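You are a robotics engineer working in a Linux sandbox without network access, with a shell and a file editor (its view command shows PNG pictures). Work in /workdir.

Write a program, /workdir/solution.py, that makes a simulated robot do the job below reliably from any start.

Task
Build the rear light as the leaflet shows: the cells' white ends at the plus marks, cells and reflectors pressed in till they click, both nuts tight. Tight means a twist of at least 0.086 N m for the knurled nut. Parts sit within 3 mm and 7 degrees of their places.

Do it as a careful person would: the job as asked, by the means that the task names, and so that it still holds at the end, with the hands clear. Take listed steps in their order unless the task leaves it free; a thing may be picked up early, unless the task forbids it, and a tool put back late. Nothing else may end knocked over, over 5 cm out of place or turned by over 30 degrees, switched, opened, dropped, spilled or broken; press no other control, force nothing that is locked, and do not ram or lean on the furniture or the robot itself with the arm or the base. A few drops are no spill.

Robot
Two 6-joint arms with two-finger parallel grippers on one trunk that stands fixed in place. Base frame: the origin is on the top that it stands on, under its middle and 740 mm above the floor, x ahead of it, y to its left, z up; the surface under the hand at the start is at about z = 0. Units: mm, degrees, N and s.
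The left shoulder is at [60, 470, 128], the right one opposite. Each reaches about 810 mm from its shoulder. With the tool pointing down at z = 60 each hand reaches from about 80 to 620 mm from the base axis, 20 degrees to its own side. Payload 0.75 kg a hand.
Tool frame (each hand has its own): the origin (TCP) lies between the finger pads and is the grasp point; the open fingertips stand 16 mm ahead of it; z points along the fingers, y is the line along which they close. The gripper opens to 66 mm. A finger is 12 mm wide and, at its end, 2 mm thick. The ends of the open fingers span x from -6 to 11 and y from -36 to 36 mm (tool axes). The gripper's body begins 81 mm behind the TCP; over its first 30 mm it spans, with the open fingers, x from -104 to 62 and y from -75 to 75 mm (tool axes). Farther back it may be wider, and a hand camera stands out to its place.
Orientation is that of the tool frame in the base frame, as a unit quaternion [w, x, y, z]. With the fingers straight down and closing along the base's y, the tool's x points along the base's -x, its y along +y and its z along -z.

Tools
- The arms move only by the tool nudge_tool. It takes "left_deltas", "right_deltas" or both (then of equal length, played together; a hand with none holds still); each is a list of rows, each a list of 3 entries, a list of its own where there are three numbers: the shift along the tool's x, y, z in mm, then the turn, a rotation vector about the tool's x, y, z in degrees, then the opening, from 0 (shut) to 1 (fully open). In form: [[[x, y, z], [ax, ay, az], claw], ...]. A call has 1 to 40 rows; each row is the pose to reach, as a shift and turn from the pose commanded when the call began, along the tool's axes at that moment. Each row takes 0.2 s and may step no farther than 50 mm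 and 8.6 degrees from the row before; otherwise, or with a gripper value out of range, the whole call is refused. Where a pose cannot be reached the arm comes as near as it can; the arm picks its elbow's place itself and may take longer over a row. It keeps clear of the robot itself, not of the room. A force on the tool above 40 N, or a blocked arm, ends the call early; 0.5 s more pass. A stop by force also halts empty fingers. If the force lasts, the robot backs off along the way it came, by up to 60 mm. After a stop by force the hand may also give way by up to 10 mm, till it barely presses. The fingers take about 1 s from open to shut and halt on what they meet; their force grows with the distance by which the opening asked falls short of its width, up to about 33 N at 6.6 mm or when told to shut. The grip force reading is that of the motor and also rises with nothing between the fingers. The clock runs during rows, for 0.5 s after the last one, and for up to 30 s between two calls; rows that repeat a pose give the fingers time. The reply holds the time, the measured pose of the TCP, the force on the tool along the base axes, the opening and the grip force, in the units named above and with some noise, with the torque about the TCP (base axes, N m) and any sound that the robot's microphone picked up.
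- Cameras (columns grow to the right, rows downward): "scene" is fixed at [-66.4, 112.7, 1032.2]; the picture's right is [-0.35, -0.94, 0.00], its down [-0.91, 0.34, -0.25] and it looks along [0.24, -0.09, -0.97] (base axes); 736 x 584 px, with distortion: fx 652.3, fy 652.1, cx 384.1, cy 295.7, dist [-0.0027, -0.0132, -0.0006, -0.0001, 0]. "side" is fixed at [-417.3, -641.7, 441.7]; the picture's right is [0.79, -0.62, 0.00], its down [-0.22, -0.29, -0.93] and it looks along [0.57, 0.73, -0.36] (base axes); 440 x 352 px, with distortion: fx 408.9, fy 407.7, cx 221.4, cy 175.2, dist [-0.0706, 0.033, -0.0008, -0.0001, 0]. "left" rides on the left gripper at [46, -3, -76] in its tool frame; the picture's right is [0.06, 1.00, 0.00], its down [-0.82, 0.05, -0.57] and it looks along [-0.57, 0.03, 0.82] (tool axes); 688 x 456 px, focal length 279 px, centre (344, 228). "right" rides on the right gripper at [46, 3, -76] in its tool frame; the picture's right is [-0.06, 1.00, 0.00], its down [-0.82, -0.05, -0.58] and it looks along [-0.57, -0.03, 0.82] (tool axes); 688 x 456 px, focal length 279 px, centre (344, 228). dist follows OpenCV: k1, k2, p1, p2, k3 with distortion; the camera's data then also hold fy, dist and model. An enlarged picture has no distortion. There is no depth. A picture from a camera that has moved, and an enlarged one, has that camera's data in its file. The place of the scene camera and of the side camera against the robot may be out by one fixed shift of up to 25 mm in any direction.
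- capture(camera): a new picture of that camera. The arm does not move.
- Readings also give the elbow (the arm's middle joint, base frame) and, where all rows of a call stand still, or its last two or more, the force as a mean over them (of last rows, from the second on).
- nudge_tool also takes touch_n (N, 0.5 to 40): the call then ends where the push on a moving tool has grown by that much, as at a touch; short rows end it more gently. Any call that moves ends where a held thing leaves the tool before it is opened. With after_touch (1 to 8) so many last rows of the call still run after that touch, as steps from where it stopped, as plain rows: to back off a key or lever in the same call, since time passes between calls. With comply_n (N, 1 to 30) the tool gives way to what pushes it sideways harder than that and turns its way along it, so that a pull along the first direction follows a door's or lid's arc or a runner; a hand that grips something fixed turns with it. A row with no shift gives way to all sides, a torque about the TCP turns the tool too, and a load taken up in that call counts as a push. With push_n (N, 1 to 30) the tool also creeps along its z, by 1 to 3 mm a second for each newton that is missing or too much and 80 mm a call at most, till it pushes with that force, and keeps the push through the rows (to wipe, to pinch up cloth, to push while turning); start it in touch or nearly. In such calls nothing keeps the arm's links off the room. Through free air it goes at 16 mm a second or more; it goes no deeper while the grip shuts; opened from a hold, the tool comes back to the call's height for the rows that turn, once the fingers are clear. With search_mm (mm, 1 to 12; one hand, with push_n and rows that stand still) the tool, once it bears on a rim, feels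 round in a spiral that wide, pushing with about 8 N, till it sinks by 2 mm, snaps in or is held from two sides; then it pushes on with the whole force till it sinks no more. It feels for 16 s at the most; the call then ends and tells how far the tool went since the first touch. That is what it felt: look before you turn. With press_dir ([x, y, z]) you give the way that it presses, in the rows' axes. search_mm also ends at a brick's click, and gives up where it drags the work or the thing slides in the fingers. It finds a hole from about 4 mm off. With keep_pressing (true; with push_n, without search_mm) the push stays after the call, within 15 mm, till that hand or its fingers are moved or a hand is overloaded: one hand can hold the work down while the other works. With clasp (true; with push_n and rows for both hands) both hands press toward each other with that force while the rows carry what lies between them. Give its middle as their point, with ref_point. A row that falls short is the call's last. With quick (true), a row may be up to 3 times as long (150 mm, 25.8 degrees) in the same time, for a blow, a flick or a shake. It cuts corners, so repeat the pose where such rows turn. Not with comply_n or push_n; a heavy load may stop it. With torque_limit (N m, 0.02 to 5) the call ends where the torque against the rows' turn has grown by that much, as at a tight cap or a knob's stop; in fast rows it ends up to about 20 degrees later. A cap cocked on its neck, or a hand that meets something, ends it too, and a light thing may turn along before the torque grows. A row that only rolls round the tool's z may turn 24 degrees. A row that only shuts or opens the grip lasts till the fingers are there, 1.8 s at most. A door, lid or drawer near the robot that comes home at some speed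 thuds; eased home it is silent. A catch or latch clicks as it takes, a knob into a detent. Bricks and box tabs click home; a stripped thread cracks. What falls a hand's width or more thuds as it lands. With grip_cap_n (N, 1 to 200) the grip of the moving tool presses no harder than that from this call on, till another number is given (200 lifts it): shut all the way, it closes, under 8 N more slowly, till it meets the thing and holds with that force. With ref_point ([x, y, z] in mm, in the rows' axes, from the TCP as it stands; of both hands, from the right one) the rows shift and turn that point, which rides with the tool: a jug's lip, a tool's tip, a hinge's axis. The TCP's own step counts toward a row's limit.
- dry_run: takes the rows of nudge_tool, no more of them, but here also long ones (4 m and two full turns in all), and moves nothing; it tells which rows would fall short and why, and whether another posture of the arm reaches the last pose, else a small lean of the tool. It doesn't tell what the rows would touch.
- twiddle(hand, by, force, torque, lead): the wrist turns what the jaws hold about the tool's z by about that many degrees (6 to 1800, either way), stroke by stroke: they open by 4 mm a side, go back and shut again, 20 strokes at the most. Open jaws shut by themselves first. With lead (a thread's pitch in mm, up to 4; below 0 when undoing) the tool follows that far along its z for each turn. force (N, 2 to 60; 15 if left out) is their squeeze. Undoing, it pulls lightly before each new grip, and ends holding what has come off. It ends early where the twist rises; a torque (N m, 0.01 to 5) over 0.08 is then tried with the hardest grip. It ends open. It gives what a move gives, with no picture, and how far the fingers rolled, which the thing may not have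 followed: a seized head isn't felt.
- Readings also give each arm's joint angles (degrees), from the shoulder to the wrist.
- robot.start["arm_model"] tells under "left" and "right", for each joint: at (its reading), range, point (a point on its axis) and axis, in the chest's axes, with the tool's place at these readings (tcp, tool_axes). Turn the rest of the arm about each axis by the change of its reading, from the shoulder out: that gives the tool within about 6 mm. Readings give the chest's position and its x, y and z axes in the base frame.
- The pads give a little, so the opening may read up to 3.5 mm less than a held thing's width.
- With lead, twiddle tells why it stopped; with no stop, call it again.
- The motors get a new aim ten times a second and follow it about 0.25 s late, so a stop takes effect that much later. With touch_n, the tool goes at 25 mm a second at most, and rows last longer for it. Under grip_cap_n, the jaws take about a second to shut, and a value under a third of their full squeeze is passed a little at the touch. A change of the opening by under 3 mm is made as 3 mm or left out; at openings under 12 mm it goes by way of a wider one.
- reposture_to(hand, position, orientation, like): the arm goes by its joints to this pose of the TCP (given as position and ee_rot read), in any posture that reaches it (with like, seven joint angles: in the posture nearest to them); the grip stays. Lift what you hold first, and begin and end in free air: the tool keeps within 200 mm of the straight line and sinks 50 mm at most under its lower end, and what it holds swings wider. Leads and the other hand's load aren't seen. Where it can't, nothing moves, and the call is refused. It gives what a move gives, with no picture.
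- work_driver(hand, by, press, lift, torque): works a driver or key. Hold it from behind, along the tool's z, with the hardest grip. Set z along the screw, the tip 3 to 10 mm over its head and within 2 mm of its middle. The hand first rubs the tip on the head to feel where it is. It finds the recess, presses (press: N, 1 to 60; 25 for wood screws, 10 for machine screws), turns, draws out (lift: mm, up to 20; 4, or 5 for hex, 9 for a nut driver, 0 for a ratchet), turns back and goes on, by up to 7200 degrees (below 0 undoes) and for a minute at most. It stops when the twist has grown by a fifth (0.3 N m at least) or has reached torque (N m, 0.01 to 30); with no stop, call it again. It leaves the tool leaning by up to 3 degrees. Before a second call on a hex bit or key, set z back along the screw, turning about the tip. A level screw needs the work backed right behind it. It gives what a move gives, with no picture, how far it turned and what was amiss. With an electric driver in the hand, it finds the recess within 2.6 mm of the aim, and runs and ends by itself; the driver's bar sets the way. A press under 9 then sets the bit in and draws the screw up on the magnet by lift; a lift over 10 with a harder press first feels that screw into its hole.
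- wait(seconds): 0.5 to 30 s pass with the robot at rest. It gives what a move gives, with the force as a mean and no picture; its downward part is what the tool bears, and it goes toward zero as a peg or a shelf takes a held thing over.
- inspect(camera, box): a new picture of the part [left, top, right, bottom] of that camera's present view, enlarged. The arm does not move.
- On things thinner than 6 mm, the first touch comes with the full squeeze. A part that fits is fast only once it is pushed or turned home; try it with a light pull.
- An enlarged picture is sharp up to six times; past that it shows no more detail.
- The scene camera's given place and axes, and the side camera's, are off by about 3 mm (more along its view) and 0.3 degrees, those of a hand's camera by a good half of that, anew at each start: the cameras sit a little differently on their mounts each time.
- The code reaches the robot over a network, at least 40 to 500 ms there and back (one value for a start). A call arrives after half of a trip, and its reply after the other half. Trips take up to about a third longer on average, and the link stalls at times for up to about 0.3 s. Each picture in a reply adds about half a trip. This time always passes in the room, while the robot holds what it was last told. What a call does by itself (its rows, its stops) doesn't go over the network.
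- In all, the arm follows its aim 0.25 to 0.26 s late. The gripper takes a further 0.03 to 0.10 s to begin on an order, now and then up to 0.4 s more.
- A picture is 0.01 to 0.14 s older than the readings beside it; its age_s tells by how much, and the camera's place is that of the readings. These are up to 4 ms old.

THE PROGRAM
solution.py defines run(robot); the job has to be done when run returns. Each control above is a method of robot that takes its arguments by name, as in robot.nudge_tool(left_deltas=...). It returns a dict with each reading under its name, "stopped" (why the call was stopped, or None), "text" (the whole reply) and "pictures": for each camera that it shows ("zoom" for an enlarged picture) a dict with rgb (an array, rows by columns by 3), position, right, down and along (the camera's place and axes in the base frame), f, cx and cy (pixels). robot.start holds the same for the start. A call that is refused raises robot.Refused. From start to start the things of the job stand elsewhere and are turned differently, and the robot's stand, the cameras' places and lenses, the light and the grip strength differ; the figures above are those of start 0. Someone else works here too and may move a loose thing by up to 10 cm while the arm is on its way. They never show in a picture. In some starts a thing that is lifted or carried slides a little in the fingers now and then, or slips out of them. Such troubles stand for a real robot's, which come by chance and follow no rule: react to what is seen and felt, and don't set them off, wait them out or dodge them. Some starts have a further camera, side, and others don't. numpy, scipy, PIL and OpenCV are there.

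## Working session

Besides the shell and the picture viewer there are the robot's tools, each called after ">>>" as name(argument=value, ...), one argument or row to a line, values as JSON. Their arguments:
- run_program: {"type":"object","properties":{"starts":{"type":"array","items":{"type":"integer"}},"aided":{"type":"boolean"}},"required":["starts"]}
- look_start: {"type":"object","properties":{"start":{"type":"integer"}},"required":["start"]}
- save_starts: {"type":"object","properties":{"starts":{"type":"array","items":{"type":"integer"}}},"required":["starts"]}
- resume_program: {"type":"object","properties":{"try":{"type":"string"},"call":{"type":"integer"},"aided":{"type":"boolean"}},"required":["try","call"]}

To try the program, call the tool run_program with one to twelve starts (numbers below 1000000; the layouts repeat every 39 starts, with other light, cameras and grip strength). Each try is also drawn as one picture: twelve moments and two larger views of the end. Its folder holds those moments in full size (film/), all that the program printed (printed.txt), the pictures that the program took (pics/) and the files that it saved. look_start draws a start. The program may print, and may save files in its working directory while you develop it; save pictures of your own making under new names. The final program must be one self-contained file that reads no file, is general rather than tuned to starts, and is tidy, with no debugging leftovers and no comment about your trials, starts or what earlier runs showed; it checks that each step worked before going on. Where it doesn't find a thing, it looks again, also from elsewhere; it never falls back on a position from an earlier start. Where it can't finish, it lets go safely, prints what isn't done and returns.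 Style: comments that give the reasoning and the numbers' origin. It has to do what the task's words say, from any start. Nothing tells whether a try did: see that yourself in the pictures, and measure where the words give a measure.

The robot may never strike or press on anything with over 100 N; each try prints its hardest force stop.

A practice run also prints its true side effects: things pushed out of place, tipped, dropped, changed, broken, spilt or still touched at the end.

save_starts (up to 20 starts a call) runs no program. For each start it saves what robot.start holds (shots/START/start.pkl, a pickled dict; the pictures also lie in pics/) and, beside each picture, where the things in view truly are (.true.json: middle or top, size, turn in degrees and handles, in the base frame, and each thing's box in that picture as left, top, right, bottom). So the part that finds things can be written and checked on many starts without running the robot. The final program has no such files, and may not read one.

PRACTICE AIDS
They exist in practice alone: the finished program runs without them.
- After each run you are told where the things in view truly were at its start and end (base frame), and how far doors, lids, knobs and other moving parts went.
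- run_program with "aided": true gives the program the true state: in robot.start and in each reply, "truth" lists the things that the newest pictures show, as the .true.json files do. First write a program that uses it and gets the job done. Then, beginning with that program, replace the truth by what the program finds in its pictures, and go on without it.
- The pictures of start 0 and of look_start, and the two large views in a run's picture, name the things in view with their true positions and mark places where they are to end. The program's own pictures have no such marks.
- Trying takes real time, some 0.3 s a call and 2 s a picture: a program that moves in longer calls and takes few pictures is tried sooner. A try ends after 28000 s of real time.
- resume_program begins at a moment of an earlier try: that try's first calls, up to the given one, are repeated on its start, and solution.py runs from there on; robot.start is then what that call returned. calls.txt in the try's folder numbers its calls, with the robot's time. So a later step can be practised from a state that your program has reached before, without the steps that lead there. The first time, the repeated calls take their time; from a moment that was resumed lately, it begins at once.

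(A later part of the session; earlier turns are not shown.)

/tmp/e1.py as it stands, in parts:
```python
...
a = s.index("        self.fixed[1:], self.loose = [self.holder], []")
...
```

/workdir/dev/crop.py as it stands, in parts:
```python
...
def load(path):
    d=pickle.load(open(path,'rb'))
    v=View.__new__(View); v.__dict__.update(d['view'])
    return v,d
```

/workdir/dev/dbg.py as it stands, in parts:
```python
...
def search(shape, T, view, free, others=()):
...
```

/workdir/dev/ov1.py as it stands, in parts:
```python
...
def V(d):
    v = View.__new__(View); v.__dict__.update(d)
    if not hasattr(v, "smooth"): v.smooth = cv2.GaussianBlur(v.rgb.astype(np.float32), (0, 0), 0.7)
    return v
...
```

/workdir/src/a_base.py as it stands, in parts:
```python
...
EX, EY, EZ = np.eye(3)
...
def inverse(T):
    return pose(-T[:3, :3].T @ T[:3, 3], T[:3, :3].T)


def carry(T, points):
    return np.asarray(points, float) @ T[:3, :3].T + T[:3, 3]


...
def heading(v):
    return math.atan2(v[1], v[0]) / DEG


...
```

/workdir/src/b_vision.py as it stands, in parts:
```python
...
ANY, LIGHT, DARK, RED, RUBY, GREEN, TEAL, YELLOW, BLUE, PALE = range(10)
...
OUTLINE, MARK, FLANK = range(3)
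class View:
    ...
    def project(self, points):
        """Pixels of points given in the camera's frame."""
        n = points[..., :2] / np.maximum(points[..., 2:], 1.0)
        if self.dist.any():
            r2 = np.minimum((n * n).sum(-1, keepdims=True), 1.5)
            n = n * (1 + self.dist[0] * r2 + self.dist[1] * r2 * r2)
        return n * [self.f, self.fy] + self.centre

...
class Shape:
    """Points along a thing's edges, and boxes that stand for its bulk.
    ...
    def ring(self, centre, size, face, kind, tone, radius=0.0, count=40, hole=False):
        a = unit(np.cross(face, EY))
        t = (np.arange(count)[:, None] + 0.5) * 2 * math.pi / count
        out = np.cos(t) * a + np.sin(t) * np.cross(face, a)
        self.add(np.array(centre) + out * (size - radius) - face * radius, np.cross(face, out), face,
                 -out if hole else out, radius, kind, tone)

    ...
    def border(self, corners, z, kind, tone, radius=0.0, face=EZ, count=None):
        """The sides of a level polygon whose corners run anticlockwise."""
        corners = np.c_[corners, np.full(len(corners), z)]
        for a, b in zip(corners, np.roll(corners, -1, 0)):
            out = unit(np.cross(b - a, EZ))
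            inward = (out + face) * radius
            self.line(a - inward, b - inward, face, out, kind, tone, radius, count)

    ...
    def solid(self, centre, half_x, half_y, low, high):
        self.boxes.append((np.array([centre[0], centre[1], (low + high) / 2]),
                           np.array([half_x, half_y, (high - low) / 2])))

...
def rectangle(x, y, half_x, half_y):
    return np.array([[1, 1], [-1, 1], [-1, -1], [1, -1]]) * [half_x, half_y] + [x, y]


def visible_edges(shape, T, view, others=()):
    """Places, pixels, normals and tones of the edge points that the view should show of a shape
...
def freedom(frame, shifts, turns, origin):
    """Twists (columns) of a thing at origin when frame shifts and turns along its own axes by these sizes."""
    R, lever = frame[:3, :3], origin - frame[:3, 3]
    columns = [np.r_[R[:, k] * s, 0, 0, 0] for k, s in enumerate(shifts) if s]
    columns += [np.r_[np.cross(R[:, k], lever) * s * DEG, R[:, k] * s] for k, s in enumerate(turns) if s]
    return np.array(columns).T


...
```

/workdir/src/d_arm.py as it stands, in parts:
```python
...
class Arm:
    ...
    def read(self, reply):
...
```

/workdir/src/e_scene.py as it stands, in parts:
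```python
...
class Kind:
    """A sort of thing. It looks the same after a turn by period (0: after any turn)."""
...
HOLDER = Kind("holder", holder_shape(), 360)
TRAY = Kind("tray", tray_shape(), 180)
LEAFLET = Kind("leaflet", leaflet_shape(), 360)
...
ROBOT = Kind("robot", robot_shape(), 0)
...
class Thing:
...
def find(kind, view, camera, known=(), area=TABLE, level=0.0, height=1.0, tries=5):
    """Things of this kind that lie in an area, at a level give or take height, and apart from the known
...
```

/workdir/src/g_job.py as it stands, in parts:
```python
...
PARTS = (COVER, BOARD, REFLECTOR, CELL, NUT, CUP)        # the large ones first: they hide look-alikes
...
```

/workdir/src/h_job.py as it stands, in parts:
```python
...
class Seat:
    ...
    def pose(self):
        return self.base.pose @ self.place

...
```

```bash
cd /workdir && cat > dev/ov6.py <<'E'
__name__ = "x"
exec(open('dev/ov1.py').read())
ims=[]
for s,p in ((104,(198,209)),(106,(379,182)),(107,(199,150))):
    d = pickle.load(open(f"runs/055_start{s}/upset_board.pkl", "rb")); v = V(d["view"])
    px = v.project(carry(inverse(d["camera"]), [(*p, 5)]))[0].astype(int)
    c = v.rgb[px[1]-70:px[1]+70, px[0]-70:px[0]+70]
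    ims.append(cv2.resize(c, None, fx=3, fy=3, interpolation=cv2.INTER_CUBIC))
cv2.imwrite('dev/a.png', np.hstack(ims)[:, :, ::-1])
E
python3 dev/ov6.py
```

```text
(no output)
```

View /workdir/dev/a.png

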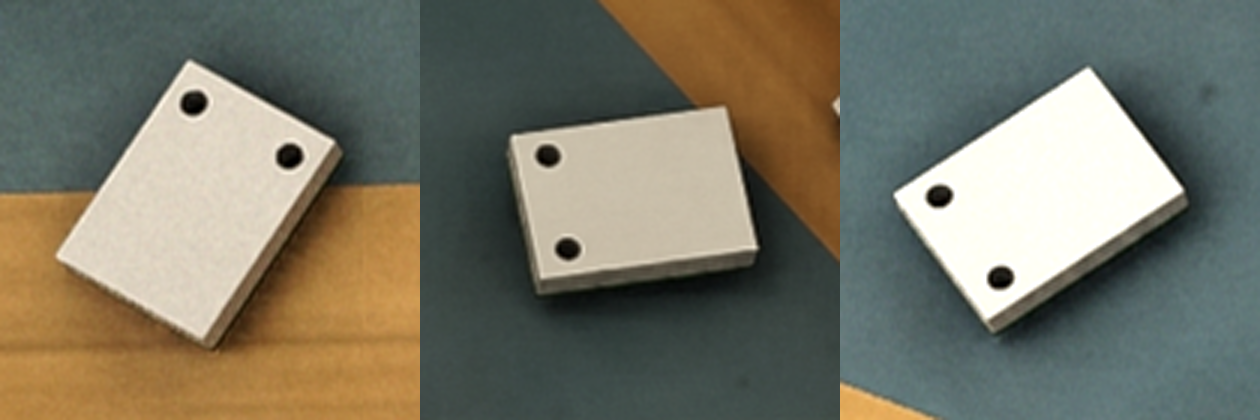

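```bash
cd /workdir && grep -h "^trouble" runs/0{3,4,5}*/printed.txt | sed 's/[0-9.]\+/N/g' | cut -c1-110 | sort | uniq -c | sort -rn | head -40; grep -l "left the\|slipped\|no longer" runs/*/printed.txt
```

```text
     12 trouble: the reflector is not where it was seen
     12 trouble: the fingers did not shut on the reflector
      4 trouble: the reflector does not click
      3 trouble: the fingers did not shut on the cell
      3 trouble: the cover is not where it was seen
      3 trouble: the cell does not lie in its place
      3 trouble: stopped in row N (right hand): the held thing left the tool; the commanded pose is now the measured o
      2 trouble: the reflector does not lie in its place
      2 trouble: the fingers did not shut on the diode board
      2 trouble: stopped in row N (left hand): the force on the tool passed its limit at N N (the readings are from af
      1 trouble: there is no room to turn a part over
      1 trouble: the reflector does not go in
      1 trouble: the fingers did not shut on the mirror cup
      1 trouble: the fingers did not shut on the knurled nut
      1 trouble: the cover does not go in
      1 trouble: the cell does not click
      1 trouble: no reflector is to be seen
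runs/028_start47/printed.txt
runs/028_start76/printed.txt
runs/038_start40/printed.txt
runs/038_start52/printed.txt
runs/040_start64/printed.txt
runs/049_start105/printed.txt
runs/049_start109/printed.txt
runs/050_start114/printed.txt
```

```bash
cd /workdir && for r in 028_start47 028_start76 038_start40 038_start52 040_start64 049_start105 049_start109 050_start114; do echo "== $r"; grep -n "^== \(take\|put_in\|hover\)\|^trouble\|not done" runs/$r/printed.txt | grep -B2 -A3 "left the\|slipped\|no longer" | cut -c1-170; grep -n "left the" runs/$r/calls.txt | cut -c1-200; wc -l runs/$r/calls.txt; done
```

```text
== 028_start47
1054 runs/028_start47/calls.txt
== 028_start76
1103 runs/028_start76/calls.txt
== 038_start40
1495 runs/038_start40/calls.txt
== 038_start52
1000 runs/038_start52/calls.txt
== 040_start64
6786 runs/040_start64/calls.txt
== 049_start105
1:trouble: stopped in row 9 (right hand): the held thing left the tool; the commanded pose is now the measured one
748 runs/049_start105/calls.txt
== 049_start109
1:trouble: the fingers did not shut on the knurled nut
2:trouble: stopped in row 21 (right hand): the held thing left the tool; the commanded pose is now the measured one
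3:trouble: the fingers did not shut on the reflector
4:trouble: the reflector is not where it was seen
5:trouble: the reflector is not where it was seen
1984 runs/049_start109/calls.txt
== 050_start114
1:trouble: stopped in row 17 (right hand): the held thing left the tool; the commanded pose is now the measured one
2:trouble: the reflector does not click
3:trouble: the fingers did not shut on the reflector
4:trouble: the reflector is not where it was seen
1980 runs/050_start114/calls.txt
```

```bash
cd /workdir && for r in 028_start47 028_start76 038_start40 038_start52 040_start64; do echo "== $r"; grep -n "left the\|slipped\|no longer" runs/$r/printed.txt | cut -c1-170 | head -3;  n=$(grep -n "left the\|slipped\|no longer" runs/$r/printed.txt | head -1 | cut -d: -f1); head -$n runs/$r/printed.txt | grep "^==" | tail -3 | cut -c1-120; done; cat runs/049_start105/printed.txt; sed -n 1,5p runs/049_start105/calls.txt | cut -c1-200
```

```text
== 028_start47
21:   t 83.7 call 47 REPLY stopped in row 1 (left hand): the held thing left the tool; the commanded pose is now the measured one
22:stopped in row 1 (left hand): the held thing left the tool; the commanded pose is now the measured one; trying again
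== take diode board[413. 186.] | call 16 t 13.3 real 47
== calibrate left | call 16 t 13.3 real 47
== put_in left diode board[261.  -3.] | call 45 t 80.6 real 82
== 028_start76
190:   t 640.1 call 451 REPLY stopped in row 4 (right hand): the held thing left the tool; the commanded pose is now the measured one
191:stopped in row 4 (right hand): the held thing left the tool; the commanded pose is now the measured one; trying again
193:   t 641.3 call 452 REPLY stopped in row 1 (right hand): the held thing left the tool; the commanded pose is now the measured one
== step  | call 430 t 613.5 real 429
== take knurled nut[ 205. -163.] | call 435 t 613.5 real 433
== put_in right knurled nut[303. -53.] | call 450 t 637.0 real 444
== 038_start40
134:   t 462.6 call 284 REPLY stopped in row 8 (right hand): the held thing left the tool; the commanded pose is now the measured one
135:stopped in row 8 (right hand): the held thing left the tool; the commanded pose is now the measured one; trying again
261:   t 919.5 call 580 REPLY stopped in row 5 (right hand): the held thing left the tool; the commanded pose is now the measured one
== step  | call 254 t 390.8 real 312
== take cover[298. -96.] | call 254 t 390.8 real 312
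== calibrate right | call 257 t 404.6 real 319
== 038_start52
252:   t 914.6 call 840 REPLY stopped in row 22 (left hand): the held thing left the tool; the commanded pose is now the measured one
253:stopped in row 22 (left hand): the held thing left the tool; the commanded pose is now the measured one; trying again
== screw knurled nut[271. 122.] | call 781 t 759.8 real 612
== inspect_seat knurled nut[271. 122.] | call 808 t 826.8 real 650
== screw knurled nut[271. 122.] | call 812 t 828.9 real 652
== 040_start64
18:   t 105.0 call 42 REPLY stopped in row 7 (left hand): the held thing left the tool; the commanded pose is now the measured one
19:stopped in row 7 (left hand): the held thing left the tool; the commanded pose is now the measured one; trying again
== step  | call 16 t 17.9 real 70
== take diode board[333. 301.] | call 16 t 17.9 real 70
== calibrate left | call 16 t 17.9 real 70
trouble: stopped in row 9 (right hand): the held thing left the tool; the commanded pose is now the measured one
1 0.9 s reposture_to
2 1.8 s nudge_tool
3 8.6 s nudge_tool
4 9.5 s reposture_to
5 10.4 s nudge_tool
```

```bash
cd /workdir && sed -n 80,331p src/b_vision.py
```

```text
        for side in (EX, -EX):
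            self.line(a, b, side, side, FLANK, tone, size, count)

    def border(self, corners, z, kind, tone, radius=0.0, face=EZ, count=None):
        """The sides of a level polygon whose corners run anticlockwise."""
        corners = np.c_[corners, np.full(len(corners), z)]
        for a, b in zip(corners, np.roll(corners, -1, 0)):
            out = unit(np.cross(b - a, EZ))
            inward = (out + face) * radius
            self.line(a - inward, b - inward, face, out, kind, tone, radius, count)

    def band(self, corners, z, tone, count):
        """The lower end of a colour on the sides of an upright prism."""
        corners = np.c_[corners, np.full(len(corners), z)]
        for a, b in zip(corners, np.roll(corners, -1, 0)):
            self.line(a, b, unit(np.cross(b - a, EZ)), -EZ, MARK, tone, count=count)

    def uprights(self, half_x, half_y, low, high, tone, radius, count):
        for x, y in rectangle(0, 0, half_x - radius, half_y - radius):
            self.line((x, y, low), (x, y, high), np.sign(x) * EX, np.sign(y) * EY, OUTLINE, tone, radius, count)

    def solid(self, centre, half_x, half_y, low, high):
        self.boxes.append((np.array([centre[0], centre[1], (low + high) / 2]),
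                           np.array([half_x, half_y, (high - low) / 2])))

    def round_solid(self, centre, size, low, high):
        for a in (20, 45, 70):
            self.solid(centre, size * math.cos(a * DEG), size * math.sin(a * DEG), low, high)

    def distance(self, points):
        """From each point to the nearest box; below zero inside."""
        centres, halves = np.transpose(self.boxes, (1, 0, 2))
        beyond = np.abs(points[:, None] - centres) - halves
        return (np.linalg.norm(np.maximum(beyond, 0), axis=2) + np.minimum(beyond.max(2), 0)).min(1)

    def hides(self, points, eye, margin):
        """Which of the points lie behind this shape's boxes, grown by margin, as seen from eye."""
        hidden = np.zeros(len(points), bool)
        ray = eye - points
        ray[np.abs(ray) < 1e-6] = 1e-6
        for centre, half in self.boxes:
            a, b = (centre - half - margin - points) / ray, (centre + half + margin - points) / ray
            enter, leave = np.minimum(a, b).max(1), np.maximum(a, b).min(1)
            hidden |= (enter < leave) & (enter > 0) & (enter < 1)
        return hidden

    def seen_from(self, eye):
        """Places, tangents, outward directions and tones of all points, and which of them show."""
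        P = self.points
        kind, first, second = P[:, 13], P[:, 6:9], P[:, 9:12]
        sight = unit(eye - P[:, :3])
        a, b = (sight * first).sum(1), (sight * second).sum(1)
        across = unit(np.cross(P[:, 3:6], sight))
        lean = np.where((kind == MARK)[:, None], second, first + second)
        sign = np.where(kind == FLANK, first[:, 0], np.sign((across * lean).sum(1)))
        out = across * sign[:, None]
        places = P[:, :3] + out * P[:, 12:13]
        shown = np.where(kind == MARK, a > 0.15, (kind == FLANK) | (a * b < 0))
        return places, P[:, 3:6], out, P[:, 14].astype(int), shown & ~self.hides(places, eye, 0.2)


def rectangle(x, y, half_x, half_y):
    return np.array([[1, 1], [-1, 1], [-1, -1], [1, -1]]) * [half_x, half_y] + [x, y]


def visible_edges(shape, T, view, others=()):
    """Places, pixels, normals and tones of the edge points that the view should show of a shape
    at T (camera's frame). others holds the (shape, pose) of what may hide it."""
    places, tangents, out, tones, shown = shape.seen_from(inverse(T)[:3, 3])
    points = carry(T, places)
    for other, where in others:
        back = inverse(where)
        within = carry(back, points)
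        shown &= other.distance(within) > -0.7
        for margin in (0.8, -0.7):           # the second is for points that touch the other thing
            shown &= ~other.hides(within, back[:3, 3], margin)
    pixels = view.project(points)
    shown &= view.shows(pixels) & (points[:, 2] > 20)
    index = np.flatnonzero(shown)
    points, pixels = points[index], pixels[index]
    along = unit(view.project(points + 0.1 * tangents[index] @ T[:3, :3].T) - pixels)
    normals = along[:, ::-1] * [1, -1]
    outward = view.project(points + 0.1 * out[index] @ T[:3, :3].T) - pixels
    normals *= np.where((normals * outward).sum(1, keepdims=True) < 0, -1, 1)
    return places[index], pixels, normals, tones[index]


def edge_profiles(view, pixels, normals, tones, reach):
    """How much each place within reach pixels across an edge looks like it (0 to 1), and the step."""
    steps = np.arange(-reach - 2, reach + 3)[None, :, None, None]
    beside = np.array([-1.5, 0, 1.5])[None, None, :, None]
    n = normals[:, None, None, :]
    rgb = view.colours(pixels[:, None, None, :] + n * steps + n[..., ::-1] * [1, -1] * beside).mean(2)
    size = np.linalg.norm(rgb[:, :-2] - rgb[:, 2:], axis=2)
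    log = np.log(rgb + 20)                   # the 20 keeps the grain in dark places small
    drop = log[:, :-2] - log[:, 2:]
    signed = np.einsum("nkc,nc->nk", drop, TONES[tones])
    signed = np.where((tones == ANY)[:, None], np.linalg.norm(drop, axis=2) * 0.6, signed)
    signed = np.maximum(signed - 0.02, 0)
    return signed / (signed + 0.12), size


def find_edges(view, pixels, normals, tones, reach):
    """For each point, the offset of the best edge along its normal and that edge's quality."""
    quality, size = edge_profiles(view, pixels, normals, tones, reach)
    before, here, after = size[:, :-2], size[:, 1:-1], size[:, 2:]
    offsets = np.arange(-reach, reach + 1)
    score = quality[:, 1:-1] * ((here >= before) & (here > after))
    best = (score * np.exp(-0.7 * (offsets / reach) ** 2)).argmax(1)
    at = np.arange(len(best)), best
    fine = 0.5 * (before[at] - after[at]) / np.minimum(before[at] - 2 * here[at] + after[at], -1e-6)
    return offsets[best] + np.clip(fine, -0.5, 0.5), score[at]


def freedom(frame, shifts, turns, origin):
    """Twists (columns) of a thing at origin when frame shifts and turns along its own axes by these sizes."""
    R, lever = frame[:3, :3], origin - frame[:3, 3]
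    columns = [np.r_[R[:, k] * s, 0, 0, 0] for k, s in enumerate(shifts) if s]
    columns += [np.r_[np.cross(R[:, k], lever) * s * DEG, R[:, k] * s] for k, s in enumerate(turns) if s]
    return np.array(columns).T


def pixel_slopes(view, T, places, normals):
    """Pixels along each normal per unit of a twist of T."""
    points = carry(T, places)
    z = points[:, 2:]
    slope = np.c_[normals, -(normals * points[:, :2] / z).sum(1)] * view.f / z
    return np.c_[slope, np.cross(points - T[:3, 3], slope) * DEG]


class Fit:
    """A pose in the camera's frame with its covariance, the share and number of edge points that
    agree with it, and how many standard deviations it lies from what was expected."""

    def __init__(self, T, share=0.0, count=0, strain=0.0, information=0.0):
        self.pose, self.share, self.count, self.strain = T, share, count, strain
        # Neighbouring points err alike, so they count for a quarter each.
        self.covariance = np.linalg.inv(information / 4 + np.eye(6) * 1e-4)


def refine(shape, T, view, free, others=(), reach=6, start=None):
    """Gauss-Newton on the edges; free holds the twists, of one standard deviation each, that T may take."""
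    z = np.zeros(free.shape[1]) if start is None else np.array(start, float)
    fit, slack = Fit(T), max(1.2, shape.rough * view.f / max(T[2, 3], 50))      # in pixels
    for width in (reach, reach, reach * 0.6, reach * 0.4, 0, 0):
        width = int(max(width, slack + 1))
        now = displaced(T, free @ z)
        places, pixels, normals, tones = visible_edges(shape, now, view, others)
        if len(places) < 8:
            return Fit(T)
        e, quality = find_edges(view, pixels, normals, tones, width)
        slopes = pixel_slopes(view, now, places, normals)
        J, step = slopes @ free, np.zeros_like(z)
        for scale in np.geomspace(width * 0.5, max(width * 0.15, slack / 2), 5):
            w = quality / (1 + ((e - J @ step) / scale) ** 2) ** 2 / max(scale, 1.0) ** 2
            H = J.T @ (J * w[:, None]) + np.eye(len(z))
            step = np.linalg.solve(H, J.T @ (w * e) - z)
        z += step
        agree = (np.abs(e - J @ step) < slack) & (quality > 0.25)
        fit = Fit(displaced(T, free @ z), agree.mean(), int(agree.sum()), norm(z), slopes.T @ (slopes * w[:, None]))
    return fit


def gradients(rgb, width):
    """The fall of log colour over so many pixels, to the right and downward."""
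    log = cv2.GaussianBlur(np.log(rgb + 20), (0, 0), width * 0.4)
    return cv2.Sobel(log, -1, 1, 0, scale=-width / 8), cv2.Sobel(log, -1, 0, 1, scale=-width / 8)


def likeness(drop, tone):
    """From -1 to 1: how much a fall of log colour is like an edge of this tone."""
    signed = np.linalg.norm(drop, axis=-1) * 0.6 if tone == ANY else drop @ TONES[tone]
    return signed / (np.abs(signed) + 0.12)


def search(shape, T, view, free, others=()):
    """Like refine, but from afar: slides the edges over the view and refines the four best matches."""
    places, pixels, normals, tones = visible_edges(shape, T, view, others)
    if len(places) < 8:
        return Fit(T)
    every = max(1, len(places) // 130)
    places, pixels, normals, tones = places[::every], pixels[::every], normals[::every], tones[::every]
    moves = np.concatenate([pixel_slopes(view, T, places, np.tile(n, (len(places), 1))) @ free
                            for n in np.eye(2)])
    _, spread, axes = np.linalg.svd(moves / math.sqrt(len(places)), full_matrices=False)
    if spread[0] < 2.0:
        return refine(shape, T, view, free, others)
    # A grid out to 2.7 standard deviations along the directions that move the edges most.
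    pitch = 3.0
    while np.prod(2 * np.floor(2.7 * spread / pitch) + 1) > 30000:
        pitch *= 1.15
    ranges = [np.arange(-(2.7 * s // pitch), 2.7 * s // pitch + 1) * pitch / max(s, 1e-6) for s in spread]
    grid = np.stack(np.meshgrid(*ranges), -1).reshape(-1, len(spread))
    grid = grid[np.linalg.norm(grid, axis=1) < 3.2] @ axes
    shifted = (moves @ grid.T).reshape(2, len(places), -1) + pixels.T[:, :, None]
    x, y = (np.clip(np.round(shifted[k]), 0, view.size[k] - 1).astype(int) for k in (0, 1))
    window = np.s_[y.min():y.max() + 1, x.min():x.max() + 1]
    (gx, gy), clear = gradients(view.smooth[window], pitch), view.clear[window]
    x, y, score = x - x.min(), y - y.min(), np.zeros(len(grid))
    for i, (n, tone) in enumerate(zip(normals, tones)):
        score += likeness(gx[y[i], x[i]] * n[0] + gy[y[i], x[i]] * n[1], tone) * clear[y[i], x[i]]
    score = score / len(places) - 0.006 * (grid ** 2).sum(1)
    fits = []
    for _ in range(4):
        best = score.argmax()
        if score[best] < 0:
            break
        fits.append(refine(shape, T, view, free, others, max(6, 1.5 * pitch), grid[best]))
        score[np.linalg.norm((grid - grid[best]) @ axes.T * spread, axis=1) < 1.7 * pitch] = -1
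    return max(fits, key=lambda fit: fit.share * fit.count * (fit.strain < 7), default=Fit(T))


def from_above(view, camera, centre, half, pitch):
    """A square of a level plane, as a camera at the same point would show it looking straight down."""
    count = 2 * math.ceil(half / pitch) + 1
    fine = math.ceil(pitch)
    steps = (np.arange(count * fine) - (count * fine - 1) / 2) * pitch / fine
    points = carry(inverse(camera), centre + steps[None, :, None] * EX - steps[:, None, None] * EY)
    pixels = view.project(points)
    rgb = cv2.resize(view.colours(pixels), (count, count), interpolation=cv2.INTER_AREA)
    eye = camera[:3, 3] - centre
    flat = View(dict(rgb=rgb, f=eye[2] / pitch, cx=count // 2 + eye[0] / pitch, cy=count // 2 - eye[1] / pitch,
                     position=camera[:3, 3], right=EX, down=-EY, along=-EZ))
    shown = (view.shows(pixels) & (points[..., 2] > 20))[::fine, ::fine]
    return flat, cv2.erode(shown.astype(np.uint8), np.ones((3, 3)))


def likely_poses(shape, height, yaws, pitch, view, camera, middle, half):
    """Slides the shape, standing at this height, over a square of the table. Gives (score, pose) pairs."""
    size = np.linalg.norm(shape.points[:, :2], axis=1).max()
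    centre = np.array([*middle, (shape.points[:, 2].max() + shape.points[:, 2].min()) / 2 + height])
    flat, shown = from_above(view, camera, centre, half + 1.2 * size + 20, pitch)
    if not shown.any():
        return []
    gx, gy = (g * shown[..., None] for g in gradients(flat.rgb, 2.0))
    n, maps, scores = math.ceil(half / pitch), {}, []
    for yaw in yaws:
        T = inverse(flat.pose) @ pose((*middle, height), yaw=yaw)
        _, pixels, normals, tones = visible_edges(shape, T, flat)
        every = max(1, len(pixels) // 60)
        pixels = np.clip(np.round(pixels[::every]), n, len(shown) - n - 1).astype(int)
        total = np.zeros((2 * n + 1, 2 * n + 1), np.float32)
        for (x, y), normal, tone in zip(pixels, normals[::every], tones[::every]):
            key = tone, round(heading(normal) / 22.5) % 16
            if key not in maps:
                maps[key] = likeness(gx * math.cos(key[1] * 22.5 * DEG) + gy * math.sin(key[1] * 22.5 * DEG), tone)
            total += maps[key][y - n:y + n + 1, x - n:x + n + 1]
        scores.append(total / max(len(pixels), 1))
    best, turned = np.max(scores, 0), np.argmax(scores, 0)
    peaks = (best == cv2.dilate(best, np.ones((7, 7)))) & (best > 0.15)
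    return [(best[i, j], pose((*(middle + pitch * np.array([j - n, n - i])), height), yaw=yaws[turned[i, j]]))
            for i, j in zip(*np.nonzero(peaks))]
```

```bash
cd /workdir && cat > dev/ov7.py <<'E'
__name__ = "x"
exec(open('dev/ov1.py').read())
def bb():
    shape = Shape()
    shape.border(rectangle(0, 0, 23, 17), 14, OUTLINE, PALE, 0.4, count=20)
    shape.border(rectangle(0, 0, 23, 17), 5.4, OUTLINE, ANY, 0.35, -EZ, count=8)
    for s in (1, -1):
        shape.ring((16, 11 * s, 14), 2.6, EZ, MARK, LIGHT, count=16, hole=True)
    shape.solid((0, 0), 23, 17, 5.4, 13.8)
    return shape
K = Kind("overturned diode board", bb(), 360)
KINDS = {k.name: k for k in (HOLDER, TRAY, LEAFLET, ROBOT, *PARTS)}
ims=[]
for s,p in ((104,(198,209)),(106,(379,182)),(107,(199,150))):
    d = pickle.load(open(f"runs/055_start{s}/upset_board.pkl", "rb")); v = V(d["view"]); cam=d["camera"]
    known = [Thing(KINDS[k], T) for k, T in d["fixed"]]
    f = find(K, v, cam, known)
    print(s, [(t.pose[:3, 3].round().tolist(), round(heading(t.pose[:3,0])), round(float(t.quality), 2)) for t in f])
    best=None
    for yaw in (0,180):
        seen = inverse(cam) @ f[0].pose @ pose(yaw=yaw)
        fit = search(K.shape, seen, v, freedom(seen, (2,2,1), (10,10,4), seen[:3,3]))
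        T = cam @ fit.pose
        print("   ", yaw, fit.share, fit.count, T[:3,3], T[2,:3], round(heading(T[:3,0])))
        if best is None or fit.count>best.count: best=fit
    _, px, _, _ = visible_edges(K.shape, best.pose, v)
    c = px.mean(0).astype(int)
    im = cv2.resize(v.rgb[c[1]-70:c[1]+70, c[0]-70:c[0]+70], None, fx=3, fy=3, interpolation=cv2.INTER_CUBIC)
    for q in (px - c + 70.5)*3: cv2.circle(im, tuple(int(x) for x in q), 1, (255,0,0), -1)
    ims.append(im)
cv2.imwrite('dev/a.png', np.hstack(ims)[:, :, ::-1])
E
python3 dev/ov7.py
```

```text
104 [([198.0, 210.0, 0.0], -31, 0.86), ([-51.0, -11.0, -0.0], 177, 0.48), ([226.0, 194.0, -0.0], 150, 0.45), ([506.0, -104.0, 0.0], 135, 0.37), ([455.0, 217.0, -0.0], -171, 0.36)]
   [1] <module> other share 0.91 n 80 strain 0.1 moved [ 0.01  0.03  0.04 -0.3   0.32  0.01]
    0 0.9090909090909091 80 [198.   210.4   -0.04] [-0.   -0.01  1.  ] -31
   [2] <module> other share 0.55 n 48 strain 0.5 moved [ 0.46 -0.02  0.07 -0.84  4.41 -0.6 ]
    180 0.5454545454545454 48 [198.05 209.96  -0.05] [-0.03  0.07  1.  ] 149
106 [([378.0, 183.0, -0.0], 151, 0.88), ([126.0, 146.0, 0.0], -175, 0.34), ([20.0, 378.0, -0.0], -126, 0.33), ([379.0, 295.0, 0.0], -48, 0.31), ([404.0, 61.0, -0.0], -91, 0.28)]
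   [3] <module> other share 0.92 n 81 strain 0.2 moved [ 0.09  0.09  0.03 -1.2   0.62 -0.02]
    0 0.9204545454545454 81 [377.93 182.49  -0.17] [-0.01  0.02  1.  ] 151
   [4] <module> other share 0.56 n 49 strain 0.4 moved [ 0.14  0.2  -0.01 -2.92  1.25  0.25]
    180 0.5568181818181818 49 [377.9  182.37  -0.16] [ 0.01 -0.05  1.  ] -29
107 [([199.0, 151.0, -0.0], 149, 0.92), ([256.0, -523.0, 0.0], -33, 0.51), ([-39.0, 359.0, 0.0], -103, 0.51), ([-23.0, 367.0, 0.0], 63, 0.47), ([-36.0, 383.0, 0.0], -34, 0.44)]
   [5] <module> other share 1.00 n 88 strain 0.2 moved [ 0.19 -0.02  0.12 -0.26  1.33 -0.34]
    0 1.0 88 [199.05 151.3   -0.24] [-0.02  0.02  1.  ] 149
   [6] <module> other share 0.64 n 56 strain 0.4 moved [ 0.33  0.09  0.06 -1.94  2.81 -0.64]
    180 0.6363636363636364 56 [198.97 151.13  -0.23] [ 0.02 -0.06  1.  ] -31
```

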